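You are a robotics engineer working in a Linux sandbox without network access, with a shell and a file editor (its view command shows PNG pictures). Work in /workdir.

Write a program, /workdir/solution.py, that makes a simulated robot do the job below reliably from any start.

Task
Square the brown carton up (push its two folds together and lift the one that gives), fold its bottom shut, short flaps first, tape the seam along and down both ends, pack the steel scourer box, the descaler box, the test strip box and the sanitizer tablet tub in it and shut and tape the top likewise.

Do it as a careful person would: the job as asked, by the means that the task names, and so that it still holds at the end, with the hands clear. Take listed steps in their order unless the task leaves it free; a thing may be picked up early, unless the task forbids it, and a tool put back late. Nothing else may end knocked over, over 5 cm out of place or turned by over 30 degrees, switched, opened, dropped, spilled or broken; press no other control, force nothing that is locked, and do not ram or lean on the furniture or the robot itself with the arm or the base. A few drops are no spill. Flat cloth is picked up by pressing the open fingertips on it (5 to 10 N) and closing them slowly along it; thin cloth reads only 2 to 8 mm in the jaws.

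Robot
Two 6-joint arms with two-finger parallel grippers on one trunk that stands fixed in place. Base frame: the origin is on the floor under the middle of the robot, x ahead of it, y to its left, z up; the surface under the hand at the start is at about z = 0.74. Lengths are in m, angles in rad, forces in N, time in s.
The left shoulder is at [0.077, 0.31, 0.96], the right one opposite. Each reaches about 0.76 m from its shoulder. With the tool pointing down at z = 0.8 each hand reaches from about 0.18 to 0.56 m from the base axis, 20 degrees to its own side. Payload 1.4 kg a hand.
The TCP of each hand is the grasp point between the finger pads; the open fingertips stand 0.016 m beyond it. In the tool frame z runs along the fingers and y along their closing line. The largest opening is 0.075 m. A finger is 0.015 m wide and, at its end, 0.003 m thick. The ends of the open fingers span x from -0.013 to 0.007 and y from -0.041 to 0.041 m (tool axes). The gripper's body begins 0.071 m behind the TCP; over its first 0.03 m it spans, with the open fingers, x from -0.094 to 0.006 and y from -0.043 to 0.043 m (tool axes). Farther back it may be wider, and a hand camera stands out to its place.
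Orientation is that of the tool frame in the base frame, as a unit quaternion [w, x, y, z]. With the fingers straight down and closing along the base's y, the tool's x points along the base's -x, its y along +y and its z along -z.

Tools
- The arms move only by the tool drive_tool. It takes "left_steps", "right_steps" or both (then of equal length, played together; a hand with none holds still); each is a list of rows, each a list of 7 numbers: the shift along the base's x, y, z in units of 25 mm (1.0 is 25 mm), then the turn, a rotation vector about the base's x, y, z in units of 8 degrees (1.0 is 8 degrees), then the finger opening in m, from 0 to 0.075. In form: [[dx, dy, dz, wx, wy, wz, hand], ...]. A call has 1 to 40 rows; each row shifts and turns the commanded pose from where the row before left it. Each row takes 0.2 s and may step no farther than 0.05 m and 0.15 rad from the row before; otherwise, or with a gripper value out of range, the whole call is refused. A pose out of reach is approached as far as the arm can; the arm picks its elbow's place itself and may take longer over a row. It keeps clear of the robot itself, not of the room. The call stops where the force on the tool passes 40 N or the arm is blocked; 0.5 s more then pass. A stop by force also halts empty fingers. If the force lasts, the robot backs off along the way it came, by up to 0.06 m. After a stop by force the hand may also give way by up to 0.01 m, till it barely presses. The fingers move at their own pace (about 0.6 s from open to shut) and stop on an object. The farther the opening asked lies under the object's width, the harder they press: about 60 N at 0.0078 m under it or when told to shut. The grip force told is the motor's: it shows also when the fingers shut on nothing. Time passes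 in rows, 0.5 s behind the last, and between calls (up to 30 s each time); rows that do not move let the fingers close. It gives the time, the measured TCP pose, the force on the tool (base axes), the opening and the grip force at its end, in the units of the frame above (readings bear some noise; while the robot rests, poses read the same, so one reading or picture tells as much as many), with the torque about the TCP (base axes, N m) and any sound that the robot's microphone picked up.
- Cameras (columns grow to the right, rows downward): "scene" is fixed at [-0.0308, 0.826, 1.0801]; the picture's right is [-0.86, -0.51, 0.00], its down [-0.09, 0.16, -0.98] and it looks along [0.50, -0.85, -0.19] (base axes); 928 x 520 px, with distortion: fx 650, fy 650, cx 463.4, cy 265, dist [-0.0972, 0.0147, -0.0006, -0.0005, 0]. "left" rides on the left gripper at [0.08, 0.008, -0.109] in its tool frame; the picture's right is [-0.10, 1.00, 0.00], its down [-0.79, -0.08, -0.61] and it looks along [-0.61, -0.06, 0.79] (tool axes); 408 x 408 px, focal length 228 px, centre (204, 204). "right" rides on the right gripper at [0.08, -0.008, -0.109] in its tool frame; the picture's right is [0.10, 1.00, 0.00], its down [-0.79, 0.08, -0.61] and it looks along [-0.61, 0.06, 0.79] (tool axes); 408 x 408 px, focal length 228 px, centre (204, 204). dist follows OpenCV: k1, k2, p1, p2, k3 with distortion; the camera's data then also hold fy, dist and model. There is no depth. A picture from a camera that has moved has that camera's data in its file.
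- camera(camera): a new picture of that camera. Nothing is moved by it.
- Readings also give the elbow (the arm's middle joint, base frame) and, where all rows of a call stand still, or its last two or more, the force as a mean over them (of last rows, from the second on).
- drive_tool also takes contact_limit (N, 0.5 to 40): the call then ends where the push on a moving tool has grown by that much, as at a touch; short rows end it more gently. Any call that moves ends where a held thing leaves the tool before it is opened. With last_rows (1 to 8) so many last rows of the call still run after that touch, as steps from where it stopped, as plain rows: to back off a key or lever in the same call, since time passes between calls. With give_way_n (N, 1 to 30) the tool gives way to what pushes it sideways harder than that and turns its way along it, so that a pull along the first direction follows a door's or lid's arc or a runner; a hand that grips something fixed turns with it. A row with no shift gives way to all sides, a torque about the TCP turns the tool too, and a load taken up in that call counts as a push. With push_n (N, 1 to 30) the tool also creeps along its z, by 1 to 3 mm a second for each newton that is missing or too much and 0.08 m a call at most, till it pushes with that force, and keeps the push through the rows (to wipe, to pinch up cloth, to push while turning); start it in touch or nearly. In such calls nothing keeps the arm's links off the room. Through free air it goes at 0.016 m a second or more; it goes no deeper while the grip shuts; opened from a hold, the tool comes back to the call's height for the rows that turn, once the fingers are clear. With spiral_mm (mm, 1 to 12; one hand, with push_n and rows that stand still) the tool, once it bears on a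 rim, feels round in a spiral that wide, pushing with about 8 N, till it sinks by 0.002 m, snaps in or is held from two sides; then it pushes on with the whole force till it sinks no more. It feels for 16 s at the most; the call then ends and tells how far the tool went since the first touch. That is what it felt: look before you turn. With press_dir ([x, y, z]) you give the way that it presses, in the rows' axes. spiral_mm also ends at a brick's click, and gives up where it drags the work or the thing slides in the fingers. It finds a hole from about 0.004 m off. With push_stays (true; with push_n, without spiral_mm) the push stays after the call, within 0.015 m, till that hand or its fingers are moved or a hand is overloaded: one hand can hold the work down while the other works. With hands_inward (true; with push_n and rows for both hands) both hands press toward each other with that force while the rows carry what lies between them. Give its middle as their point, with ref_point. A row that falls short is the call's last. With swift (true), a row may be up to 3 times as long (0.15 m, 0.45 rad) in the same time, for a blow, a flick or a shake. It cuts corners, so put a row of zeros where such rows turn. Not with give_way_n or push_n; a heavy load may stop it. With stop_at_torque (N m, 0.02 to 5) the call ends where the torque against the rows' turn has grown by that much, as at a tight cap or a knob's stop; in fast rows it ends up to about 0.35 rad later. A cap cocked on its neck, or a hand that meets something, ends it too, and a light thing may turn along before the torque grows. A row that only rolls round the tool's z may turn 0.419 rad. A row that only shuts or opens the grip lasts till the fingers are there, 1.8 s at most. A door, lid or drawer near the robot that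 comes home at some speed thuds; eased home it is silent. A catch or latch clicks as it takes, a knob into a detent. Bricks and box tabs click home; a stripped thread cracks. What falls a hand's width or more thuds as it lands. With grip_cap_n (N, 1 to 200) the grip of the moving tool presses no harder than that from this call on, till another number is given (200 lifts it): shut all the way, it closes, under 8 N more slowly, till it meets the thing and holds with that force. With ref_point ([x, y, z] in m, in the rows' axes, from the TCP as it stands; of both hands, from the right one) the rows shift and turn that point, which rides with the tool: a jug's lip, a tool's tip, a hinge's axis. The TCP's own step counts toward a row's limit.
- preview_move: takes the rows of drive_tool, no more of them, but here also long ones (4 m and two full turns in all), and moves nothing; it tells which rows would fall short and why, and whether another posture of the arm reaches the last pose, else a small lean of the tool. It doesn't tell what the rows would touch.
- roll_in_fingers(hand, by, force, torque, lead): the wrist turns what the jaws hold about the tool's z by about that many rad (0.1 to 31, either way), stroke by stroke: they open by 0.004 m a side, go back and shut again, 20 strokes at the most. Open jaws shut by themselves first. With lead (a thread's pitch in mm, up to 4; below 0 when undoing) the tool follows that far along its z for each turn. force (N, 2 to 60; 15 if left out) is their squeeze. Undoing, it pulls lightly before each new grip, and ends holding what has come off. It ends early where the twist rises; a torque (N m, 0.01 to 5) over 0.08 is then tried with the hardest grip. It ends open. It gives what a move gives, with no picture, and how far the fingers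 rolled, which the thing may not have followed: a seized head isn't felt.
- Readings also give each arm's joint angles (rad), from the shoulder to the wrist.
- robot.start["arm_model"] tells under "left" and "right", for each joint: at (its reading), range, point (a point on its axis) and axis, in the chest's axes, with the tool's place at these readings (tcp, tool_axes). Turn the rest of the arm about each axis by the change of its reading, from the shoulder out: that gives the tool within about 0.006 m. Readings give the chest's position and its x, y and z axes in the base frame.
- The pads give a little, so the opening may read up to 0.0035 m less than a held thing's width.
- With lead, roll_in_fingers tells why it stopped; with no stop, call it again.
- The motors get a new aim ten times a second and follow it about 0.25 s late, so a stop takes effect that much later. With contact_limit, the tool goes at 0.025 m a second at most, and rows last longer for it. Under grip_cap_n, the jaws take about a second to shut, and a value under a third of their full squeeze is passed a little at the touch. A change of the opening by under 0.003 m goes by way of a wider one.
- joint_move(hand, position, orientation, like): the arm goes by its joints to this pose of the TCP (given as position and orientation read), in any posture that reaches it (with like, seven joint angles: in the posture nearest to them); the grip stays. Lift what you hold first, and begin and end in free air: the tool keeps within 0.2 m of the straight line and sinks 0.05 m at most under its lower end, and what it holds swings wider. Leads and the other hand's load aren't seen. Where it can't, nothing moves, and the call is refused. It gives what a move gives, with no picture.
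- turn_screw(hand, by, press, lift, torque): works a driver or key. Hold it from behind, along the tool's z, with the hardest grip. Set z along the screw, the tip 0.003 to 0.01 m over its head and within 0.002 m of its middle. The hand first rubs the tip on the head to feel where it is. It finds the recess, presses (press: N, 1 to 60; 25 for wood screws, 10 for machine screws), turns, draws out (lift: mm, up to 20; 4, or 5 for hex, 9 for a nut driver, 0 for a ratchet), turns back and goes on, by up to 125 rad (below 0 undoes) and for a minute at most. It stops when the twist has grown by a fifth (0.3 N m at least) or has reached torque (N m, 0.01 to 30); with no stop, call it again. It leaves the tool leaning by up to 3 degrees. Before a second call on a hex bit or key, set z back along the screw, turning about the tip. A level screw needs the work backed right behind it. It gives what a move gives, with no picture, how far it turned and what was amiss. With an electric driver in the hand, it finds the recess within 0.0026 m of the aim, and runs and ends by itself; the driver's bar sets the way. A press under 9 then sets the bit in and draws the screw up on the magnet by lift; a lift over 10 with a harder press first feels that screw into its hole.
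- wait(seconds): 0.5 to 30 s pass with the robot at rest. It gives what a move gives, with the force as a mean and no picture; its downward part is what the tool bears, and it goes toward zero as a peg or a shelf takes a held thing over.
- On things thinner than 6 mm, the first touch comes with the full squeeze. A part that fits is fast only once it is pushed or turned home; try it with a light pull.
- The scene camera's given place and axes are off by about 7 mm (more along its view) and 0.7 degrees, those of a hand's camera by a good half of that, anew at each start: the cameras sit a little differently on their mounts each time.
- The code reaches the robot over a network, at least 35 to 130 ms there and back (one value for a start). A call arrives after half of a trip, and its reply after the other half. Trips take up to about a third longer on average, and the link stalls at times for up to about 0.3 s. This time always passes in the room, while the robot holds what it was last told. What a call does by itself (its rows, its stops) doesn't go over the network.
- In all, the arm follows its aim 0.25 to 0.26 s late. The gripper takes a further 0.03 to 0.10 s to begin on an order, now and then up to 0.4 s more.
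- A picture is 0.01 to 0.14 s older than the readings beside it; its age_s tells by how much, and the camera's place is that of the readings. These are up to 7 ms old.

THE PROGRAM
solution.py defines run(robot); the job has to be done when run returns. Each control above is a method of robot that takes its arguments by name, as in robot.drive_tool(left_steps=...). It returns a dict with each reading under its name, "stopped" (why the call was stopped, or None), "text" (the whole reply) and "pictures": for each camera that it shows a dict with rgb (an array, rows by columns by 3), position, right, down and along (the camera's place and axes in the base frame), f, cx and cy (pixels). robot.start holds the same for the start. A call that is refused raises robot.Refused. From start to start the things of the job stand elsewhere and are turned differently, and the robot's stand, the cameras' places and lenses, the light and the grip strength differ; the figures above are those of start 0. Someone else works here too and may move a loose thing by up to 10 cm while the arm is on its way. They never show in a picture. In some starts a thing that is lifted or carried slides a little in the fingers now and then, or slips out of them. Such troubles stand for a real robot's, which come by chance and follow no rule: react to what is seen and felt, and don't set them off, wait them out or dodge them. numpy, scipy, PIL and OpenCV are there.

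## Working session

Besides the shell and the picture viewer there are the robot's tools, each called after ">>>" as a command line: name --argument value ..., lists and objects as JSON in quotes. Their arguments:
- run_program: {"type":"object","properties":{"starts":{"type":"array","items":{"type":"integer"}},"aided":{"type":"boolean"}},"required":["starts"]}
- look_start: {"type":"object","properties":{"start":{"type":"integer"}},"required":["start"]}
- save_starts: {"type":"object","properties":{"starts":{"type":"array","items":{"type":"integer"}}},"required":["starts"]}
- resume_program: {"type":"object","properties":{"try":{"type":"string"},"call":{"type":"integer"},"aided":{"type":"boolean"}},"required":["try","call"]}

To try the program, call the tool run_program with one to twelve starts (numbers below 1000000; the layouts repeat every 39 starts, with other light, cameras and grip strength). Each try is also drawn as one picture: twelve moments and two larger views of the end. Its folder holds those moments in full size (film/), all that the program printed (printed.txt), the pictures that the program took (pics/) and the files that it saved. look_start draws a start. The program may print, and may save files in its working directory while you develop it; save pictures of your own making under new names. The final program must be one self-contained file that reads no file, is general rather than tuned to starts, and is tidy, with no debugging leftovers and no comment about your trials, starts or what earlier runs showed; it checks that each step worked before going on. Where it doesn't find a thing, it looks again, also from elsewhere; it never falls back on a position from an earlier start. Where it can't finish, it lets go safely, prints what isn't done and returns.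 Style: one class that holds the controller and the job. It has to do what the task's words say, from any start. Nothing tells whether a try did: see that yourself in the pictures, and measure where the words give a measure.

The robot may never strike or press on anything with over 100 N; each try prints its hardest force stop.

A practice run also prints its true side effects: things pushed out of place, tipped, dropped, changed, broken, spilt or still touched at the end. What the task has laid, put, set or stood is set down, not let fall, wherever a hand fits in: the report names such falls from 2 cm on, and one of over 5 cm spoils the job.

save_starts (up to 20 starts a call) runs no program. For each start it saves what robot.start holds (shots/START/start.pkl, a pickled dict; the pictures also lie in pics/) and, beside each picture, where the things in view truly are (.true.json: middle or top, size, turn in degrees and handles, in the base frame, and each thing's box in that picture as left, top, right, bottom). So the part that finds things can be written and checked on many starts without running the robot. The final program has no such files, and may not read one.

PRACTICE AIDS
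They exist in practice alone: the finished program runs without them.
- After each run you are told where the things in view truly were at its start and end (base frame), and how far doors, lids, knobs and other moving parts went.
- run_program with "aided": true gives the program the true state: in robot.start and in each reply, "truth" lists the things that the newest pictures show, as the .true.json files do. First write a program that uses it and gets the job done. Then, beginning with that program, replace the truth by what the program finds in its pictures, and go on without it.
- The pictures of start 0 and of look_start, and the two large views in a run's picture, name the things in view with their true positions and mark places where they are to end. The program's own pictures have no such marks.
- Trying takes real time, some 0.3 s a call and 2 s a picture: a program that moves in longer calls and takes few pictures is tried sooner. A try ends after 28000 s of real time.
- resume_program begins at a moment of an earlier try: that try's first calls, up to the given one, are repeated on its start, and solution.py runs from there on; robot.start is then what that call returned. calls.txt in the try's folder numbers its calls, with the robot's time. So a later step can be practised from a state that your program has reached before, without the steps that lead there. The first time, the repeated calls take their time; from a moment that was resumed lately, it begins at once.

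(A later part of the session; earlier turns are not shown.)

>>> run_program --starts '[0,1,3,5,8,9,14,16,17,22,30,34]' --aided true

```text
start 0: the program ran to its end; ended at 1058 s after 517 calls; force stops 0; side effects: none; picture: runs/071_start0/film.png
truly, at the start (base frame, m): brown carton middle [0.491, -0.115, 0.742], turned -90.0 degrees; steel scourer box middle [0.343, 0.089, 0.762], turned -90.0 degrees; brown carton inside top [0.441, -0.114, 0.828], turned -90.0 degrees; descaler box middle [0.61, 0.111, 0.758], turned -96.0 degrees; test strip box middle [0.467, 0.094, 0.753], turned -38.0 degrees; sanitizer tablet tub middle [0.708, 0.07, 0.762], turned 6.0 degrees; brown carton front bottom flap middle [0.392, -0.114, 0.742], turned to 0.0 degrees (shut 90.0, open 0.0); brown carton left bottom flap middle [0.396, -0.079, 0.749], turned to 0.0 degrees (shut 90.0, open 0.0); brown carton back bottom flap middle [0.391, -0.284, 0.752], turned to 0.0 degrees (shut 90.0, open 0.0); brown carton left wall middle [0.491, -0.079, 0.749], turned to 2.0 degrees (shut 90.0, open 0.0); brown carton right bottom flap middle [0.395, -0.319, 0.745], turned to -0.0 degrees (shut 90.0, open 0.0); brown carton back wall middle [0.49, -0.284, 0.752], turned to 178.0 degrees (shut 90.0, open 0.0); blue tea towel middle [0.482, 0.352, 0.764], its own corners [[0.42, 0.448, 0.742], [0.438, 0.317, 0.741], [0.462, 0.25, 0.742], [0.618, 0.431, 0.742]], 27% lying open; brown carton left top flap middle [0.586, -0.08, 0.749], turned to 0.0 degrees (shut 90.0, open 0.0); brown carton front top flap middle [0.589, -0.115, 0.742], turned to 0.0 degrees (shut 90.0, open 0.0); brown carton back top flap middle [0.589, -0.285, 0.752], turned to 0.0 degrees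 (shut 90.0, open 0.0)
truly, at the end (base frame, m): brown carton middle [0.286, -0.244, 0.797], turned 107.0 degrees; test strip box middle [0.359, -0.299, 0.76], turned -74.0 degrees; brown carton front top flap middle [0.319, -0.233, 0.879], turned to 53.3 degrees (shut 90.0, open 0.0); brown carton right top flap middle [0.345, -0.14, 0.852], turned to 86.6 degrees (shut 90.0, open 0.0); brown carton back top flap middle [0.436, -0.193, 0.893], turned to 20.6 degrees (shut 90.0, open 0.0); brown carton left top flap middle [0.391, -0.291, 0.849], turned to 90.0 degrees (shut 90.0, open 0.0); brown carton right wall middle [0.332, -0.099, 0.797], turned to 88.7 degrees (shut 90.0, open 0.0); brown carton left wall middle [0.405, -0.332, 0.797], turned to 88.7 degrees (shut 90.0, open 0.0); brown carton back wall middle [0.45, -0.188, 0.797], turned to 91.3 degrees (shut 90.0, open 0.0); brown carton front bottom flap middle [0.327, -0.231, 0.742], turned to 90.0 degrees (shut 90.0, open 0.0); brown carton right bottom flap middle [0.345, -0.14, 0.745], turned to 89.7 degrees (shut 90.0, open 0.0); brown carton left bottom flap middle [0.391, -0.291, 0.745], turned to 89.7 degrees (shut 90.0, open 0.0); brown carton back bottom flap middle [0.409, -0.201, 0.742], turned to 90.0 degrees (shut 90.0, open 0.0); blue tea towel middle [0.482, 0.352, 0.764], its own corners [[0.42, 0.448, 0.742], [0.438, 0.317, 0.741], [0.462, 0.25, 0.742], [0.618, 0.431, 0.742]], 27% lying open; red tape gun middle [0.398, -0.579, 0.769], turned 41.0 degrees
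truly, parts that move: brown carton front bottom flap turns from 90 (shut) to 0 (open) degrees: 0 at the start, 0 to 90.6 on the way, 90 at the end; brown carton left bottom flap turns from 90 (shut) to 0 (open) degrees: 0 at the start, 0 to 168.2 on the way, 89.7 at the end; brown carton back bottom flap turns from 90 (shut) to 0 (open) degrees: 0 at the start, -8.7 to 90.5 on the way, 90 at the end; brown carton left wall turns from 90 (shut) to 0 (open) degrees: 2 at the start, 2 to 135 on the way, 88.7 at the end; brown carton right bottom flap turns from 90 (shut) to 0 (open) degrees: -0 at the start, -0 to 159.8 on the way, 89.7 at the end; brown carton back wall turns from 90 (shut) to 0 (open) degrees: 178 at the start, 45 to 178 on the way, 91.3 at the end; brown carton left top flap turns from 90 (shut) to 0 (open) degrees: 0 at the start, 0 to 149.5 on the way, 90 at the end; brown carton front top flap turns from 90 (shut) to 0 (open) degrees: 0 at the start, -3.7 to 90.3 on the way, 53.3 at the end
375 fold_long_flaps Trouble: a move was stopped (stopped in row 1 (left hand): the arm was blocked (hand on something outside); the commanded pose is now the measured one).
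456 fold_long_flaps Trouble: a move was stopped (stopped in row 4 (left hand): the arm was blocked; the commanded pose is now the measured one).
508 fold_long_flaps Trouble: a move was stopped (stopped in row 3 (left hand): the arm was blocked (hand on something outside); the commanded pose is now the measured one).
END 517 folding its top shut Failed('the flaps do not stay folded')

start 1: the program ran to its end; ended at 256 s after 138 calls; force stops 0; side effects: none; picture: runs/071_start1/film.png
truly, at the start (base frame, m): brown carton middle [0.346, -0.127, 0.742], turned -77.0 degrees; steel scourer box middle [0.237, 0.113, 0.762], turned 82.0 degrees; brown carton inside top [0.298, -0.138, 0.828], turned -77.0 degrees; descaler box middle [0.411, 0.077, 0.758], turned 177.0 degrees; test strip box middle [0.375, 0.175, 0.753], turned -10.0 degrees; sanitizer tablet tub middle [0.574, 0.072, 0.762], turned 130.0 degrees; brown carton left wall middle [0.339, -0.093, 0.749], turned to 2.0 degrees (shut 90.0, open 0.0); brown carton left bottom flap middle [0.246, -0.114, 0.749], turned to 0.0 degrees (shut 90.0, open 0.0); blue tea towel middle [0.382, 0.352, 0.764], its own corners [[0.32, 0.448, 0.742], [0.338, 0.317, 0.741], [0.362, 0.25, 0.742], [0.518, 0.431, 0.742]], 27% lying open; brown carton front bottom flap middle [0.25, -0.149, 0.742], turned to 0.0 degrees (shut 90.0, open 0.0); brown carton left top flap middle [0.431, -0.072, 0.749], turned to 0.0 degrees (shut 90.0, open 0.0); brown carton front top flap middle [0.443, -0.106, 0.742], turned to 0.0 degrees (shut 90.0, open 0.0); brown carton back wall middle [0.384, -0.293, 0.752], turned to 178.0 degrees (shut 90.0, open 0.0); brown carton back bottom flap middle [0.287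, -0.315, 0.752], turned to 0.0 degrees (shut 90.0, open 0.0); brown carton back top flap middle [0.48, -0.271, 0.752], turned to 0.0 degrees (shut 90.0, open 0.0); red tape gun middle [0.395, -0.482, 0.769], turned 1.0 degrees
truly, at the end (base frame, m): brown carton middle [0.386, -0.189, 0.742], turned -72.0 degrees; steel scourer box middle [0.237, 0.113, 0.762], turned 82.0 degrees; descaler box middle [0.411, 0.078, 0.758], turned 179.0 degrees; test strip box middle [0.375, 0.175, 0.753], turned -10.0 degrees; sanitizer tablet tub middle [0.574, 0.072, 0.762], turned 130.0 degrees; brown carton back bottom flap middle [0.296, -0.23, 0.915], turned to 0.0 degrees (shut 90.0, open 0.0); brown carton back wall middle [0.39, -0.2, 0.915], turned to 93.9 degrees (shut 90.0, open 0.0); brown carton left top flap middle [0.44, -0.05, 0.829], turned to 1.1 degrees (shut 90.0, open 0.0); brown carton left wall middle [0.35, -0.078, 0.829], turned to 86.1 degrees (shut 90.0, open 0.0); brown carton left bottom flap middle [0.26, -0.108, 0.829], turned to 0.0 degrees (shut 90.0, open 0.0); brown carton back top flap middle [0.484, -0.169, 0.915], turned to 0.0 degrees (shut 90.0, open 0.0); brown carton right bottom flap middle [0.336, -0.34, 0.828], turned to -0.0 degrees (shut 90.0, open 0.0); brown carton right wall middle [0.426, -0.31, 0.828], turned to 86.1 degrees (shut 90.0, open 0.0); brown carton front bottom flap middle [0.292, -0.22, 0.742], turned to 0.1 degrees (shut 90.0, open 0.0); brown carton front top flap middle [0.48, -0.158, 0.742], turned to 0.1 degrees (shut 90.0, open 0.0); blue tea towel middle [0.382, 0.352, 0.764], its own corners [[0.32, 0.448, 0.742], [0.338, 0.317, 0.741], [0.362, 0.25, 0.742], [0.518, 0.431, 0.742]], 27% lying open
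truly, parts that move: brown carton left wall turns from 90 (shut) to 0 (open) degrees: 2 at the start, 2 to 135 on the way, 86.1 at the end; brown carton left bottom flap turns from 90 (shut) to 0 (open) degrees: 0 at the start, 0 to 0 on the way, 0 at the end; brown carton front bottom flap turns from 90 (shut) to 0 (open) degrees: 0 at the start, 0 to 0.1 on the way, 0.1 at the end; brown carton left top flap turns from 90 (shut) to 0 (open) degrees: 0 at the start, 0 to 1.3 on the way, 1.1 at the end; brown carton front top flap turns from 90 (shut) to 0 (open) degrees: 0 at the start, 0 to 0.1 on the way, 0.1 at the end; brown carton back wall turns from 90 (shut) to 0 (open) degrees: 178 at the start, 45 to 178 on the way, 93.9 at the end; brown carton back bottom flap turns from 90 (shut) to 0 (open) degrees: 0 at the start, 0 to 0 on the way, 0 at the end; brown carton back top flap turns from 90 (shut) to 0 (open) degrees: 0 at the start, 0 to 0 on the way, 0 at the end
73 stand_up Trouble: there is no room for the arms.
91 stand_up Trouble: there is no room for the arms.
99 stand_up Trouble: there is no room for the arms.
107 stand_up Trouble: there is no room for the arms.
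115 stand_up Trouble: there is no room for the arms.
123 stand_up Trouble: there is no room for the arms.
131 stand_up Trouble: there is no room for the arms.
END 138 turning its bottom up Failed('the carton does not turn over')

start 3: the program ran to its end; ended at 1298 s after 650 calls; force stops 0; side effects: none; picture: runs/071_start3/film.png
truly, at the start (base frame, m): brown carton middle [0.34, -0.165, 0.742], turned -90.0 degrees; steel scourer box middle [0.192, 0.04, 0.762], turned 178.0 degrees; brown carton inside top [0.29, -0.165, 0.828], turned -90.0 degrees; descaler box middle [0.37, 0.012, 0.758], turned 173.0 degrees; test strip box middle [0.31, 0.125, 0.753], turned -51.0 degrees; sanitizer tablet tub middle [0.525, 0.105, 0.762], turned -16.0 degrees; brown carton back wall middle [0.34, -0.335, 0.752], turned to 178.0 degrees (shut 90.0, open 0.0); blue tea towel middle [0.332, 0.302, 0.764], its own corners [[0.27, 0.398, 0.742], [0.288, 0.267, 0.741], [0.312, 0.2, 0.742], [0.468, 0.381, 0.742]], 27% lying open; brown carton back bottom flap middle [0.241, -0.335, 0.752], turned to 0.0 degrees (shut 90.0, open 0.0); brown carton left wall middle [0.34, -0.13, 0.749], turned to 2.0 degrees (shut 90.0, open 0.0); brown carton front bottom flap middle [0.241, -0.165, 0.742], turned to 0.0 degrees (shut 90.0, open 0.0); brown carton left bottom flap middle [0.245, -0.13, 0.749], turned to 0.0 degrees (shut 90.0, open 0.0); brown carton back top flap middle [0.439, -0.335, 0.752], turned to 0.0 degrees (shut 90.0, open 0.0); brown carton front top flap middle [0.439, -0.165, 0.742], turned to 0.0 degrees (shut 90.0, open 0.0); brown carton left top flap middle [0.435, -0.13, 0.749], turned to 0.0 degrees (shut 90.0, open 0.0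); red tape gun middle [0.349, -0.54, 0.769], turned 0.0 degrees
truly, at the end (base frame, m): brown carton middle [0.307, -0.225, 0.797], turned 107.0 degrees; steel scourer box middle [0.192, 0.04, 0.762], turned 178.0 degrees; brown carton inside top [0.39, -0.2, 0.748], turned 107.0 degrees; descaler box middle [0.375, 0.017, 0.758], turned 173.0 degrees; test strip box middle [0.31, 0.125, 0.753], turned -51.0 degrees; sanitizer tablet tub middle [0.525, 0.105, 0.762], turned -16.0 degrees; brown carton front top flap middle [0.308, -0.225, 0.896], turned to 1.0 degrees (shut 90.0, open 0.0); brown carton back top flap middle [0.471, -0.169, 0.896], turned to 0.2 degrees (shut 90.0, open 0.0); brown carton left top flap middle [0.424, -0.314, 0.892], turned to 0.0 degrees (shut 90.0, open 0.0); brown carton right top flap middle [0.354, -0.081, 0.892], turned to -0.0 degrees (shut 90.0, open 0.0); brown carton back wall middle [0.471, -0.169, 0.797], turned to 92.3 degrees (shut 90.0, open 0.0); brown carton left wall middle [0.424, -0.314, 0.797], turned to 87.7 degrees (shut 90.0, open 0.0); brown carton right wall middle [0.354, -0.081, 0.797], turned to 87.7 degrees (shut 90.0, open 0.0); brown carton front bottom flap middle [0.348, -0.213, 0.742], turned to 90.4 degrees (shut 90.0, open 0.0); brown carton left bottom flap middle [0.41, -0.273, 0.751], turned to 97.1 degrees (shut 90.0, open 0.0); brown carton back bottom flap middle [0.43, -0.182, 0.742], turned to 90.3 degrees (shut 90.0, open 0.0)
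truly, parts that move: brown carton back wall turns from 90 (shut) to 0 (open) degrees: 178 at the start, 45 to 178 on the way, 92.3 at the end; brown carton back bottom flap turns from 90 (shut) to 0 (open) degrees: 0 at the start, -15.8 to 90.5 on the way, 90.3 at the end; brown carton left wall turns from 90 (shut) to 0 (open) degrees: 2 at the start, 2 to 135 on the way, 87.7 at the end; brown carton front bottom flap turns from 90 (shut) to 0 (open) degrees: 0 at the start, -1.5 to 90.5 on the way, 90.4 at the end; brown carton left bottom flap turns from 90 (shut) to 0 (open) degrees: 0 at the start, 0 to 167.4 on the way, 97.1 at the end; brown carton back top flap turns from 90 (shut) to 0 (open) degrees: 0 at the start, -7.9 to 1.3 on the way, 0.2 at the end; brown carton front top flap turns from 90 (shut) to 0 (open) degrees: 0 at the start, 0 to 1.8 on the way, 1 at the end; brown carton left top flap turns from 90 (shut) to 0 (open) degrees: 0 at the start, 0 to 0 on the way, 0 at the end
263 pack_next Trouble: the steel scourer box is not where it was.
276 pack_next Trouble: the steel scourer box is not where it was.
289 pack_next Trouble: the steel scourer box is not where it was.
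302 pack_next Trouble: the steel scourer box is not where it was.
315 pack_next Trouble: the steel scourer box is not where it was.
328 pack_next Trouble: the steel scourer box is not where it was.
341 pack_next Trouble: the steel scourer box is not where it was.
354 pack_next Trouble: the steel scourer box is not where it was.
367 pack_next Trouble: the steel scourer box is not where it was.
380 pack_next Trouble: the steel scourer box is not where it was.
393 pack_next Trouble: the steel scourer box is not where it was.
406 pack_next Trouble: the steel scourer box is not where it was.
419 pack_next Trouble: the steel scourer box is not where it was.
432 pack_next Trouble: the steel scourer box is not where it was.
445 pack_next Trouble: the steel scourer box is not where it was.
458 pack_next Trouble: the steel scourer box is not where it was.
471 pack_next Trouble: the steel scourer box is not where it was.
484 pack_next Trouble: the steel scourer box is not where it was.
497 pack_next Trouble: the steel scourer box is not where it was.
510 pack_next Trouble: the steel scourer box is not where it was.
523 pack_next Trouble: the steel scourer box is not where it was.
536 pack_next Trouble: the steel scourer box is not where it was.
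549 pack_next Trouble: the steel scourer box is not where it was.
562 pack_next Trouble: the steel scourer box is not where it was.
575 pack_next Trouble: the steel scourer box is not where it was.
588 pack_next Trouble: the steel scourer box is not where it was.
601 pack_next Trouble: the steel scourer box is not where it was.
614 pack_next Trouble: the steel scourer box is not where it was.
627 pack_next Trouble: the steel scourer box is not where it was.
640 pack_next Trouble: the steel scourer box is not where it was.
END 650 packing it Failed('the steel scourer box cannot be packed')

start 5: the program ran to its end; ended at 1221 s after 621 calls; force stops 0; side effects: none; picture: runs/071_start5/film.png
truly, at the start (base frame, m): brown carton middle [0.492, 0.012, 0.742], turned -111.0 degrees; steel scourer box middle [0.35, 0.253, 0.762], turned -80.0 degrees; brown carton inside top [0.446, 0.03, 0.828], turned -111.0 degrees; descaler box middle [0.56, 0.266, 0.758], turned 30.0 degrees; test strip box middle [0.441, 0.224, 0.753], turned -99.0 degrees; sanitizer tablet tub middle [0.748, 0.148, 0.762], turned 171.0 degrees; brown carton back bottom flap middle [0.338, -0.11, 0.752], turned to 0.0 degrees (shut 90.0, open 0.0); brown carton right bottom flap middle [0.328, -0.144, 0.745], turned to -0.0 degrees (shut 90.0, open 0.0); brown carton front bottom flap middle [0.4, 0.048, 0.742], turned to 0.0 degrees (shut 90.0, open 0.0); brown carton left bottom flap middle [0.416, 0.079, 0.749], turned to 0.0 degrees (shut 90.0, open 0.0); brown carton back wall middle [0.43, -0.146, 0.752], turned to 178.0 degrees (shut 90.0, open 0.0); brown carton left wall middle [0.505, 0.045, 0.749], turned to 2.0 degrees (shut 90.0, open 0.0); brown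 carton back top flap middle [0.522, -0.182, 0.752], turned to 0.0 degrees (shut 90.0, open 0.0); blue tea towel middle [0.482, 0.452, 0.764], its own corners [[0.42, 0.548, 0.742], [0.437, 0.417, 0.741], [0.462, 0.351, 0.742], [0.618, 0.532, 0.742]], 27% lying open; brown carton front top flap middle [0.584, -0.024, 0.742], turned to 0.0 degrees (shut 90.0, open 0.0); brown carton left top flap middle [0.593, 0.01, 0.749], turned to 0.0 degrees (shut 90.0, open 0.0)
truly, at the end (base frame, m): brown carton middle [0.313, -0.225, 0.797], turned 106.0 degrees; test strip box middle [0.379, -0.279, 0.76], turned 108.0 degrees; brown carton front top flap middle [0.347, -0.215, 0.879], turned to 53.3 degrees (shut 90.0, open 0.0); brown carton right top flap middle [0.376, -0.123, 0.852], turned to 86.6 degrees (shut 90.0, open 0.0); brown carton back top flap middle [0.47, -0.176, 0.895], turned to 13.2 degrees (shut 90.0, open 0.0); brown carton right wall middle [0.363, -0.082, 0.797], turned to 88.7 degrees (shut 90.0, open 0.0); brown carton left top flap middle [0.417, -0.275, 0.849], turned to 90.6 degrees (shut 90.0, open 0.0); brown carton left wall middle [0.43, -0.316, 0.797], turned to 88.7 degrees (shut 90.0, open 0.0); brown carton back wall middle [0.479, -0.174, 0.797], turned to 91.3 degrees (shut 90.0, open 0.0); brown carton left bottom flap middle [0.417, -0.275, 0.745], turned to 89.7 degrees (shut 90.0, open 0.0); red tape gun middle [0.4, -0.569, 0.769], turned 42.0 degrees
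truly, parts that move: brown carton back bottom flap turns from 90 (shut) to 0 (open) degrees: 0 at the start, -9 to 90.4 on the way, 90 at the end; brown carton right bottom flap turns from 90 (shut) to 0 (open) degrees: -0 at the start, -0 to 159.3 on the way, 89.9 at the end; brown carton front bottom flap turns from 90 (shut) to 0 (open) degrees: 0 at the start, -0.9 to 90.6 on the way, 90.2 at the end; brown carton left bottom flap turns from 90 (shut) to 0 (open) degrees: 0 at the start, 0 to 168.7 on the way, 89.7 at the end; brown carton back wall turns from 90 (shut) to 0 (open) degrees: 178 at the start, 45 to 178 on the way, 91.3 at the end; brown carton left wall turns from 90 (shut) to 0 (open) degrees: 2 at the start, 2 to 135 on the way, 88.7 at the end; brown carton back top flap turns from 90 (shut) to 0 (open) degrees: 0 at the start, -9.2 to 28.4 on the way, 13.2 at the end; brown carton front top flap turns from 90 (shut) to 0 (open) degrees: 0 at the start, -2 to 90.3 on the way, 53.3 at the end
474 fold_long_flaps Trouble: a move was stopped (stopped in row 3 (left hand): the arm was blocked (hand on something outside); the commanded pose is now the measured one).
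560 fold_long_flaps Trouble: a move was stopped (stopped in row 3 (left hand): the arm was blocked (hand on something outside); the commanded pose is now the measured one).
586 fold_long_flaps Trouble: a move was stopped (stopped in row 3 (left hand): the arm was blocked (hand on something outside); the commanded pose is now the measured one).
612 fold_long_flaps Trouble: a move was stopped (stopped in row 1 (left hand): the arm was blocked (hand on something outside); the commanded pose is now the measured one).
END 621 folding its top shut Failed('the flaps do not stay folded')

start 8: the program ran to its end; ended at 1075 s after 518 calls; force stops 0; side effects: none; picture: runs/071_start8/film.png
truly, at the start (base frame, m): brown carton middle [0.39, -0.165, 0.742], turned -90.0 degrees; steel scourer box middle [0.263, 0.018, 0.762], turned 106.0 degrees; brown carton inside top [0.34, -0.165, 0.828], turned -90.0 degrees; descaler box middle [0.454, 0.034, 0.758], turned -130.0 degrees; test strip box middle [0.321, 0.119, 0.753], turned -21.0 degrees; sanitizer tablet tub middle [0.557, 0.027, 0.762], turned -147.0 degrees; brown carton front bottom flap middle [0.291, -0.165, 0.742], turned to 0.0 degrees (shut 90.0, open 0.0); brown carton left bottom flap middle [0.295, -0.13, 0.749], turned to 0.0 degrees (shut 90.0, open 0.0); brown carton back bottom flap middle [0.291, -0.335, 0.752], turned to 0.0 degrees (shut 90.0, open 0.0); brown carton left wall middle [0.39, -0.13, 0.749], turned to 2.0 degrees (shut 90.0, open 0.0); brown carton back wall middle [0.39, -0.335, 0.752], turned to 178.0 degrees (shut 90.0, open 0.0); brown carton front top flap middle [0.489, -0.165, 0.742], turned to 0.0 degrees (shut 90.0, open 0.0); brown carton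 left top flap middle [0.485, -0.13, 0.749], turned to 0.0 degrees (shut 90.0, open 0.0); brown carton back top flap middle [0.489, -0.335, 0.752], turned to 0.0 degrees (shut 90.0, open 0.0); blue tea towel middle [0.382, 0.302, 0.764], its own corners [[0.32, 0.398, 0.742], [0.338, 0.267, 0.741], [0.362, 0.2, 0.742], [0.518, 0.381, 0.742]], 27% lying open; red tape gun middle [0.399, -0.54, 0.769], turned 0.0 degrees
truly, at the end (base frame, m): brown carton middle [0.477, -0.171, 0.797], turned -75.0 degrees; brown carton right top flap middle [0.414, -0.271, 0.849], turned to 90.0 degrees (shut 90.0, open 0.0); brown carton right wall middle [0.426, -0.313, 0.797], turned to 89.0 degrees (shut 90.0, open 0.0); brown carton back top flap middle [0.352, -0.208, 0.853], turned to 90.0 degrees (shut 90.0, open 0.0); red tape gun middle [0.398, -0.544, 0.769], turned 0.0 degrees; brown carton front top flap middle [0.436, -0.182, 0.853], turned to 90.3 degrees (shut 90.0, open 0.0); blue tea towel middle [0.382, 0.302, 0.764], its own corners [[0.32, 0.398, 0.742], [0.338, 0.267, 0.741], [0.362, 0.2, 0.742], [0.518, 0.381, 0.742]], 27% lying open; brown carton back wall middle [0.311, -0.22, 0.797], turned to 91.0 degrees (shut 90.0, open 0.0); brown carton left top flap middle [0.374, -0.119, 0.848], turned to 91.0 degrees (shut 90.0, open 0.0)
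truly, parts that move: brown carton front bottom flap turns from 90 (shut) to 0 (open) degrees: 0 at the start, 0 to 90.6 on the way, 90 at the end; brown carton left bottom flap turns from 90 (shut) to 0 (open) degrees: 0 at the start, 0 to 166.7 on the way, 89.7 at the end; brown carton back bottom flap turns from 90 (shut) to 0 (open) degrees: 0 at the start, -17.5 to 90.5 on the way, 90 at the end; brown carton left wall turns from 90 (shut) to 0 (open) degrees: 2 at the start, 2 to 134.9 on the way, 89 at the end; brown carton back wall turns from 90 (shut) to 0 (open) degrees: 178 at the start, 45.1 to 178 on the way, 91 at the end; brown carton front top flap turns from 90 (shut) to 0 (open) degrees: 0 at the start, 0 to 90.3 on the way, 90.3 at the end; brown carton left top flap turns from 90 (shut) to 0 (open) degrees: 0 at the start, 0 to 150.9 on the way, 91 at the end; brown carton back top flap turns from 90 (shut) to 0 (open) degrees: 0 at the start, -10.7 to 90.3 on the way, 90 at the end
336 pack_next Trouble: the item does not come down in its place.
done 518

start 9: the program ran to its end; ended at 1135 s after 573 calls; force stops 0; side effects: none; picture: runs/071_start9/film.png
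truly, at the start (base frame, m): brown carton middle [0.479, -0.122, 0.742], turned -93.0 degrees; steel scourer box middle [0.326, 0.113, 0.762], turned 102.0 degrees; brown carton inside top [0.429, -0.119, 0.828], turned -93.0 degrees; descaler box middle [0.714, 0.029, 0.758], turned -22.0 degrees; test strip box middle [0.433, 0.109, 0.753], turned 174.0 degrees; sanitizer tablet tub middle [0.568, 0.116, 0.762], turned -48.0 degrees; brown carton front bottom flap middle [0.38, -0.116, 0.742], turned to 0.0 degrees (shut 90.0, open 0.0); brown carton left bottom flap middle [0.386, -0.082, 0.749], turned to 0.0 degrees (shut 90.0, open 0.0); brown carton back bottom flap middle [0.37, -0.286, 0.752], turned to 0.0 degrees (shut 90.0, open 0.0); brown carton right bottom flap middle [0.372, -0.321, 0.745], turned to -0.0 degrees (shut 90.0, open 0.0); brown carton left wall middle [0.481, -0.087, 0.749], turned to 2.0 degrees (shut 90.0, open 0.0); brown carton back wall middle [0.469, -0.292, 0.752], turned to 178.0 degrees (shut 90.0, open 0.0); brown carton right wall middle [0.467, -0.327, 0.745], turned to 2.0 degrees (shut 90.0, open 0.0); blue tea towel middle [0.432, 0.352, 0.764], its own corners [[0.37, 0.448, 0.742], [0.388, 0.317, 0.741], [0.412, 0.25, 0.742], [0.568, 0.431, 0.742]], 27% lying open; brown carton front top flap middle [0.577, -0.128, 0.742], turned to 0.0 degrees (shut 90.0, open 0.0); brown carton left top flap middle [0.575, -0.093, 0.749], turned to 0.0 degrees (shut 90.0, open 0.0)
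truly, at the end (base frame, m): brown carton middle [0.252, -0.248, 0.797], turned 112.0 degrees; test strip box middle [0.32, -0.298, 0.76], turned 112.0 degrees; brown carton front top flap middle [0.284, -0.235, 0.879], turned to 53.3 degrees (shut 90.0, open 0.0); brown carton left top flap middle [0.361, -0.287, 0.849], turned to 89.8 degrees (shut 90.0, open 0.0); brown carton back top flap middle [0.397, -0.186, 0.893], turned to 22.6 degrees (shut 90.0, open 0.0); brown carton right top flap middle [0.304, -0.141, 0.852], turned to 86.6 degrees (shut 90.0, open 0.0); brown carton right wall middle [0.287, -0.101, 0.797], turned to 88.7 degrees (shut 90.0, open 0.0); brown carton left wall middle [0.378, -0.327, 0.797], turned to 88.7 degrees (shut 90.0, open 0.0); brown carton back wall middle [0.412, -0.18, 0.797], turned to 91.3 degrees (shut 90.0, open 0.0); brown carton front bottom flap middle [0.292, -0.232, 0.742], turned to 90.0 degrees (shut 90.0, open 0.0); brown carton left bottom flap middle [0.361, -0.287, 0.745], turned to 89.7 degrees (shut 90.0, open 0.0); blue tea towel middle [0.432, 0.352, 0.764], its own corners [[0.37, 0.448, 0.742], [0.388, 0.317, 0.741], [0.412, 0.25, 0.742], [0.568, 0.431, 0.742]], 27% lying open; red tape gun middle [0.384, -0.571, 0.769], turned 41.0 degrees
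truly, parts that move: brown carton front bottom flap turns from 90 (shut) to 0 (open) degrees: 0 at the start, 0 to 90.5 on the way, 90 at the end; brown carton left bottom flap turns from 90 (shut) to 0 (open) degrees: 0 at the start, 0 to 167.3 on the way, 89.7 at the end; brown carton back bottom flap turns from 90 (shut) to 0 (open) degrees: 0 at the start, -8.8 to 90.4 on the way, 90.1 at the end; brown carton right bottom flap turns from 90 (shut) to 0 (open) degrees: -0 at the start, -0 to 158.9 on the way, 89.9 at the end; brown carton left wall turns from 90 (shut) to 0 (open) degrees: 2 at the start, 2 to 135 on the way, 88.7 at the end; brown carton back wall turns from 90 (shut) to 0 (open) degrees: 178 at the start, 45 to 178 on the way, 91.3 at the end; brown carton right wall turns from 90 (shut) to 0 (open) degrees: 2 at the start, 2 to 135 on the way, 88.7 at the end; brown carton front top flap turns from 90 (shut) to 0 (open) degrees: 0 at the start, -2.2 to 90.3 on the way, 53.3 at the end
370 pack_next Trouble: the item does not come down in its place.
429 fold_long_flaps Trouble: a move was stopped (stopped in row 3 (left hand): the arm was blocked (hand on something outside); the commanded pose is now the measured one).
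516 fold_long_flaps Trouble: a move was stopped (stopped in row 4 (left hand): the arm was blocked (hand on something outside); the commanded pose is now the measured one).
END 573 folding its top shut Failed('the flaps do not stay folded')

start 14: the program ran to its end; ended at 1695 s after 806 calls; force stops 0; side effects: none; picture: runs/071_start14/film.png
truly, at the start (base frame, m): brown carton middle [0.339, -0.202, 0.742], turned -112.0 degrees; steel scourer box middle [0.206, 0.098, 0.762], turned 92.0 degrees; brown carton inside top [0.293, -0.184, 0.828], turned -112.0 degrees; descaler box middle [0.538, -0.008, 0.758], turned -128.0 degrees; test strip box middle [0.297, 0.118, 0.753], turned 84.0 degrees; sanitizer tablet tub middle [0.308, -0.002, 0.762], turned -3.0 degrees; brown carton left wall middle [0.352, -0.17, 0.749], turned to 2.0 degrees (shut 90.0, open 0.0); brown carton back wall middle [0.276, -0.36, 0.752], turned to 178.0 degrees (shut 90.0, open 0.0); brown carton front bottom flap middle [0.247, -0.166, 0.742], turned to 0.0 degrees (shut 90.0, open 0.0); brown carton left bottom flap middle [0.264, -0.135, 0.749], turned to 0.0 degrees (shut 90.0, open 0.0); brown carton back bottom flap middle [0.184, -0.324, 0.752], turned to 0.0 degrees (shut 90.0, open 0.0); brown carton front top flap middle [0.431, -0.239, 0.742], turned to 0.0 degrees (shut 90.0, open 0.0); brown carton left top flap middle [0.44, -0.205, 0.749], turned to 0.0 degrees (shut 90.0, open 0.0); brown carton back top flap middle [0.368, -0.397, 0.752], turned to 0.0 degrees (shut 90.0, open 0.0); blue tea towel middle [0.332, 0.302, 0.764], its own corners [[0.27, 0.398, 0.742], [0.288, 0.267, 0.741], [0.312, 0.2, 0.742], [0.468, 0.381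, 0.742]], 27% lying open; red tape gun middle [0.384, -0.525, 0.769], turned -7.0 degrees
truly, at the end (base frame, m): brown carton middle [0.302, -0.233, 0.797], turned 106.0 degrees; steel scourer box middle [0.23, 0.224, 0.762], turned 80.0 degrees; descaler box middle [0.538, -0.008, 0.758], turned -128.0 degrees; test strip box middle [0.297, 0.118, 0.753], turned 84.0 degrees; sanitizer tablet tub middle [0.305, 0.001, 0.763], turned -1.0 degrees; brown carton left top flap middle [0.418, -0.323, 0.892], turned to 0.1 degrees (shut 90.0, open 0.0); blue tea towel middle [0.332, 0.302, 0.764], its own corners [[0.27, 0.398, 0.742], [0.288, 0.267, 0.741], [0.312, 0.2, 0.742], [0.468, 0.381, 0.742]], 27% lying open; brown carton front top flap middle [0.302, -0.233, 0.896], turned to 0.7 degrees (shut 90.0, open 0.0); brown carton left wall middle [0.418, -0.323, 0.797], turned to 87.7 degrees (shut 90.0, open 0.0); brown carton back top flap middle [0.466, -0.178, 0.896], turned to 0.2 degrees (shut 90.0, open 0.0); red tape gun middle [0.381, -0.617, 0.769], turned 37.0 degrees; brown carton right top flap middle [0.35, -0.089, 0.892], turned to 0.3 degrees (shut 90.0, open 0.0); brown carton right wall middle [0.35, -0.089, 0.797], turned to 87.7 degrees (shut 90.0, open 0.0); brown carton back wall middle [0.466, -0.178, 0.797], turned to 92.3 degrees (shut 90.0, open 0.0); brown carton back bottom flap middle [0.425, -0.19, 0.742], turned to 90.2 degrees (shut 90.0, open 0.0)
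truly, parts that move: brown carton left wall turns from 90 (shut) to 0 (open) degrees: 2 at the start, 2 to 135 on the way, 87.7 at the end; brown carton back wall turns from 90 (shut) to 0 (open) degrees: 178 at the start, 45 to 178 on the way, 92.3 at the end; brown carton front bottom flap turns from 90 (shut) to 0 (open) degrees: 0 at the start, 0 to 90.5 on the way, 90.4 at the end; brown carton left bottom flap turns from 90 (shut) to 0 (open) degrees: 0 at the start, 0 to 165.9 on the way, 97.1 at the end; brown carton back bottom flap turns from 90 (shut) to 0 (open) degrees: 0 at the start, -7.7 to 90.4 on the way, 90.2 at the end; brown carton front top flap turns from 90 (shut) to 0 (open) degrees: 0 at the start, -0.2 to 2.2 on the way, 0.7 at the end; brown carton left top flap turns from 90 (shut) to 0 (open) degrees: 0 at the start, 0 to 0.1 on the way, 0.1 at the end; brown carton back top flap turns from 90 (shut) to 0 (open) degrees: 0 at the start, -10.4 to 1.7 on the way, 0.2 at the end
293 pack_next Trouble: the steel scourer box is not where it was.
325 pack_next Trouble: the steel scourer box is not where it was.
345 pack_next Trouble: the steel scourer box is not where it was.
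365 pack_next Trouble: the steel scourer box is not where it was.
385 pack_next Trouble: the steel scourer box is not where it was.
405 pack_next Trouble: the steel scourer box is not where it was.
425 pack_next Trouble: the steel scourer box is not where it was.
445 pack_next Trouble: the steel scourer box is not where it was.
465 pack_next Trouble: the steel scourer box is not where it was.
485 pack_next Trouble: the steel scourer box is not where it was.
505 pack_next Trouble: the steel scourer box is not where it was.
525 pack_next Trouble: the steel scourer box is not where it was.
545 pack_next Trouble: the steel scourer box is not where it was.
565 pack_next Trouble: the steel scourer box is not where it was.
585 pack_next Trouble: the steel scourer box is not where it was.
607 pack_next Trouble: the steel scourer box is not where it was.
629 pack_next Trouble: the steel scourer box is not where it was.
649 pack_next Trouble: the steel scourer box is not where it was.
669 pack_next Trouble: the steel scourer box is not where it was.
689 pack_next Trouble: the steel scourer box is not where it was.
709 pack_next Trouble: the steel scourer box is not where it was.
729 pack_next Trouble: the steel scourer box is not where it was.
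749 pack_next Trouble: the steel scourer box is not where it was.
769 pack_next Trouble: the steel scourer box is not where it was.
789 pack_next Trouble: the steel scourer box is not where it was.
END 806 packing it Failed('the steel scourer box cannot be packed')

start 16: the program ran to its end; ended at 406 s after 218 calls; force stops 0; side effects: none; picture: runs/071_start16/film.png
truly, at the start (base frame, m): brown carton middle [0.468, -0.086, 0.742], turned -83.0 degrees; steel scourer box middle [0.255, -0.062, 0.762], turned 60.0 degrees; brown carton inside top [0.419, -0.092, 0.828], turned -83.0 degrees; descaler box middle [0.629, 0.106, 0.758], turned 1.0 degrees; test strip box middle [0.274, 0.116, 0.753], turned 153.0 degrees; sanitizer tablet tub middle [0.525, 0.151, 0.762], turned 75.0 degrees; brown carton back bottom flap middle [0.39, -0.266, 0.752], turned to 0.0 degrees (shut 90.0, open 0.0); brown carton front bottom flap middle [0.37, -0.098, 0.742], turned to 0.0 degrees (shut 90.0, open 0.0); brown carton left bottom flap middle [0.369, -0.062, 0.749], turned to 0.0 degrees (shut 90.0, open 0.0); brown carton back wall middle [0.488, -0.254, 0.752], turned to 178.0 degrees (shut 90.0, open 0.0); brown carton left wall middle [0.464, -0.051, 0.749], turned to 2.0 degrees (shut 90.0, open 0.0); blue tea towel middle [0.382, 0.352, 0.764], its own corners [[0.32, 0.448, 0.742], [0.338, 0.317, 0.741], [0.362, 0.25, 0.742], [0.518, 0.431, 0.742]], 27% lying open; brown carton back top flap middle [0.586, -0.243, 0.752], turned to 0.0 degrees (shut 90.0, open 0.0); brown carton front top flap middle [0.566, -0.074, 0.742], turned to 0.0 degrees (shut 90.0, open 0.0); brown carton left top flap middle [0.558, -0.039, 0.749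], turned to 0.0 degrees (shut 90.0, open 0.0); red tape gun middle [0.472, -0.453, 0.769], turned 5.0 degrees
truly, at the end (base frame, m): brown carton middle [0.335, -0.23, 0.881], turned -75.0 degrees; steel scourer box middle [0.248, -0.063, 0.762], turned 64.0 degrees; brown carton inside top [0.419, -0.207, 0.931], turned -75.0 degrees; descaler box middle [0.629, 0.106, 0.758], turned 1.0 degrees; test strip box middle [0.274, 0.116, 0.753], turned 153.0 degrees; sanitizer tablet tub middle [0.525, 0.151, 0.762], turned 75.0 degrees; brown carton front bottom flap middle [0.376, -0.218, 0.937], turned to 90.5 degrees (shut 90.0, open 0.0); brown carton right bottom flap middle [0.442, -0.286, 0.93], turned to 94.1 degrees (shut 90.0, open 0.0); brown carton back bottom flap middle [0.462, -0.202, 0.937], turned to 90.3 degrees (shut 90.0, open 0.0); brown carton left bottom flap middle [0.397, -0.134, 0.925], turned to 100.5 degrees (shut 90.0, open 0.0); brown carton right wall middle [0.451, -0.328, 0.881], turned to 87.8 degrees (shut 90.0, open 0.0); brown carton left wall middle [0.388, -0.092, 0.881], turned to 87.8 degrees (shut 90.0, open 0.0); brown carton back wall middle [0.504, -0.19, 0.881], turned to 92.2 degrees (shut 90.0, open 0.0); brown carton front top flap middle [0.335, -0.23, 0.783], turned to 0.5 degrees (shut 90.0, open 0.0); brown carton left top flap middle [0.388, -0.092, 0.787], turned to -0.0 degrees (shut 90.0, open 0.0); brown carton back top flap middle [0.503, -0.191, 0.783], turned to 1.1 degrees (shut 90.0, open 0.0)
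truly, parts that move: brown carton back bottom flap turns from 90 (shut) to 0 (open) degrees: 0 at the start, -10.4 to 90.4 on the way, 90.3 at the end; brown carton front bottom flap turns from 90 (shut) to 0 (open) degrees: 0 at the start, -0.6 to 90.5 on the way, 90.5 at the end; brown carton left bottom flap turns from 90 (shut) to 0 (open) degrees: 0 at the start, 0 to 166.3 on the way, 100.5 at the end; brown carton back wall turns from 90 (shut) to 0 (open) degrees: 178 at the start, 45 to 178 on the way, 92.2 at the end; brown carton left wall turns from 90 (shut) to 0 (open) degrees: 2 at the start, 2 to 135 on the way, 87.8 at the end; brown carton back top flap turns from 90 (shut) to 0 (open) degrees: 0 at the start, -0.1 to 1.7 on the way, 1.1 at the end; brown carton front top flap turns from 90 (shut) to 0 (open) degrees: 0 at the start, -0.4 to 1.5 on the way, 0.5 at the end; brown carton left top flap turns from 90 (shut) to 0 (open) degrees: 0 at the start, 0 to 0 on the way, -0 at the end
142 tape_end Trouble: a move was stopped (stopped in row 2 (right hand): the held thing left the tool; the commanded pose is now the measured one).
159 tape_end Trouble: the tape gun cannot be found.
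175 tape_end Trouble: the tape gun cannot be found.
191 put_gun Trouble: the tape gun cannot be found.
203 put_gun Trouble: the tape gun cannot be found.
215 put_gun Trouble: the tape gun cannot be found.
END 218 taping its bottom Failed('a step has failed three times')

start 17: the program ran to its end; ended at 1141 s after 541 calls; force stops 0; side effects: none; picture: runs/071_start17/film.png
truly, at the start (base frame, m): steel scourer box middle [0.211, 0.147, 0.762], turned -105.0 degrees; brown carton inside top [0.29, -0.115, 0.828], turned -90.0 degrees; descaler box middle [0.414, 0.145, 0.758], turned -129.0 degrees; test strip box middle [0.305, 0.047, 0.753], turned 168.0 degrees; sanitizer tablet tub middle [0.511, 0.067, 0.762], turned 114.0 degrees; blue tea towel middle [0.332, 0.352, 0.764], its own corners [[0.27, 0.448, 0.742], [0.288, 0.317, 0.741], [0.312, 0.25, 0.742], [0.468, 0.431, 0.742]], 27% lying open; brown carton back wall middle [0.34, -0.285, 0.752], turned to 178.0 degrees (shut 90.0, open 0.0); brown carton left wall middle [0.34, -0.08, 0.749], turned to 2.0 degrees (shut 90.0, open 0.0); brown carton front top flap middle [0.439, -0.115, 0.742], turned to 0.0 degrees (shut 90.0, open 0.0); brown carton left top flap middle [0.435, -0.08, 0.749], turned to 0.0 degrees (shut 90.0, open 0.0); brown carton back top flap middle [0.439, -0.285, 0.752], turned to 0.0 degrees (shut 90.0, open 0.0); brown carton front bottom flap middle [0.241, -0.115, 0.742], turned to 0.0 degrees (shut 90.0, open 0.0); brown carton left bottom flap middle [0.245, -0.08, 0.749], turned to 0.0 degrees (shut 90.0, open 0.0); brown carton back bottom flap middle [0.241, -0.285, 0.752], turned to 0.0 degrees (shut 90.0, open 0.0); red tape gun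 middle [0.349, -0.49, 0.769], turned 0.0 degrees; carton leaflet middle [0.719, -0.195, 0.873], turned -90.0 degrees
truly, at the end (base frame, m): brown carton middle [0.48, -0.169, 0.797], turned -75.0 degrees; brown carton right top flap middle [0.417, -0.27, 0.849], turned to 90.0 degrees (shut 90.0, open 0.0); red tape gun middle [0.341, -0.494, 0.769], turned -1.0 degrees; brown carton right wall middle [0.43, -0.311, 0.797], turned to 88.9 degrees (shut 90.0, open 0.0); brown carton back top flap middle [0.356, -0.207, 0.853], turned to 90.3 degrees (shut 90.0, open 0.0); blue tea towel middle [0.332, 0.352, 0.764], its own corners [[0.27, 0.448, 0.742], [0.288, 0.317, 0.741], [0.312, 0.25, 0.742], [0.468, 0.431, 0.742]], 27% lying open; brown carton front top flap middle [0.439, -0.181, 0.853], turned to 90.2 degrees (shut 90.0, open 0.0); brown carton back wall middle [0.314, -0.219, 0.797], turned to 91.1 degrees (shut 90.0, open 0.0); brown carton left top flap middle [0.377, -0.118, 0.848], turned to 91.2 degrees (shut 90.0, open 0.0); cream linen tray middle [0.6, 0.375, 0.755], turned -90.0 degrees
truly, parts that move: brown carton back wall turns from 90 (shut) to 0 (open) degrees: 178 at the start, 45 to 178 on the way, 91.1 at the end; brown carton left wall turns from 90 (shut) to 0 (open) degrees: 2 at the start, 2 to 135 on the way, 88.9 at the end; brown carton front top flap turns from 90 (shut) to 0 (open) degrees: 0 at the start, -2.3 to 90.3 on the way, 90.2 at the end; brown carton left top flap turns from 90 (shut) to 0 (open) degrees: 0 at the start, 0 to 151 on the way, 91.2 at the end; brown carton back top flap turns from 90 (shut) to 0 (open) degrees: 0 at the start, -9.6 to 90.3 on the way, 90.3 at the end; brown carton front bottom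 flap turns from 90 (shut) to 0 (open) degrees: 0 at the start, -1.5 to 90.5 on the way, 90 at the end; brown carton left bottom flap turns from 90 (shut) to 0 (open) degrees: 0 at the start, -0.2 to 161.1 on the way, 89.7 at the end; brown carton back bottom flap turns from 90 (shut) to 0 (open) degrees: 0 at the start, -20.5 to 90.5 on the way, 90 at the end
267 pack_next Trouble: the steel scourer box is not where it was.
done 541

start 22: the program ran to its end; ended at 832 s after 388 calls; force stops 0; side effects: none; picture: runs/071_start22/film.png
truly, at the start (base frame, m): brown carton middle [0.269, -0.073, 0.742], turned -77.0 degrees; steel scourer box middle [0.2, 0.161, 0.762], turned -106.0 degrees; brown carton inside top [0.221, -0.084, 0.828], turned -77.0 degrees; descaler box middle [0.452, 0.145, 0.758], turned -146.0 degrees; test strip box middle [0.351, 0.233, 0.753], turned -98.0 degrees; sanitizer tablet tub middle [0.549, 0.141, 0.762], turned 12.0 degrees; brown carton left wall middle [0.261, -0.039, 0.749], turned to 2.0 degrees (shut 90.0, open 0.0); brown carton left bottom flap middle [0.169, -0.06, 0.749], turned to 0.0 degrees (shut 90.0, open 0.0); brown carton left top flap middle [0.354, -0.018, 0.749], turned to 0.0 degrees (shut 90.0, open 0.0); brown carton front bottom flap middle [0.173, -0.095, 0.742], turned to 0.0 degrees (shut 90.0, open 0.0); brown carton front top flap middle [0.366, -0.051, 0.742], turned to 0.0 degrees (shut 90.0, open 0.0); blue tea towel middle [0.332, 0.402, 0.764], its own corners [[0.27, 0.498, 0.742], [0.287, 0.367, 0.741], [0.312, 0.301, 0.742], [0.468, 0.482, 0.742]], 27% lying open; brown carton back wall middle [0.307, -0.239, 0.752], turned to 178.0 degrees (shut 90.0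, open 0.0); brown carton back bottom flap middle [0.21, -0.261, 0.752], turned to 0.0 degrees (shut 90.0, open 0.0); brown carton back top flap middle [0.403, -0.217, 0.752], turned to 0.0 degrees (shut 90.0, open 0.0); cream linen tray middle [0.6, 0.425, 0.755], turned -90.0 degrees
truly, at the end (base frame, m): brown carton middle [0.305, -0.216, 0.797], turned 106.0 degrees; steel scourer box middle [0.211, 0.272, 0.762], turned -87.0 degrees; brown carton inside top [0.388, -0.193, 0.748], turned 106.0 degrees; descaler box middle [0.452, 0.145, 0.758], turned -146.0 degrees; test strip box middle [0.351, 0.233, 0.753], turned -98.0 degrees; sanitizer tablet tub middle [0.549, 0.141, 0.762], turned 12.0 degrees; brown carton front top flap middle [0.306, -0.216, 0.896], turned to 1.0 degrees (shut 90.0, open 0.0); brown carton left top flap middle [0.421, -0.308, 0.892], turned to 1.0 degrees (shut 90.0, open 0.0); brown carton back top flap middle [0.471, -0.167, 0.896], turned to 0.6 degrees (shut 90.0, open 0.0); brown carton right top flap middle [0.355, -0.075, 0.892], turned to -0.0 degrees (shut 90.0, open 0.0); brown carton left wall middle [0.422, -0.309, 0.797], turned to 89.3 degrees (shut 90.0, open 0.0); brown carton back wall middle [0.471, -0.167, 0.797], turned to 90.7 degrees (shut 90.0, open 0.0); brown carton right wall middle [0.355, -0.075, 0.797], turned to 89.3 degrees (shut 90.0, open 0.0); brown carton left bottom flap middle [0.409, -0.268, 0.752], turned to 98.5 degrees (shut 90.0, open 0.0); brown carton front bottom flap middle [0.346, -0.205, 0.742], turned to 90.7 degrees (shut 90.0, open 0.0); brown carton right bottom flap middle [0.367, -0.116, 0.75], turned to 95.9 degrees (shut 90.0, open 0.0)
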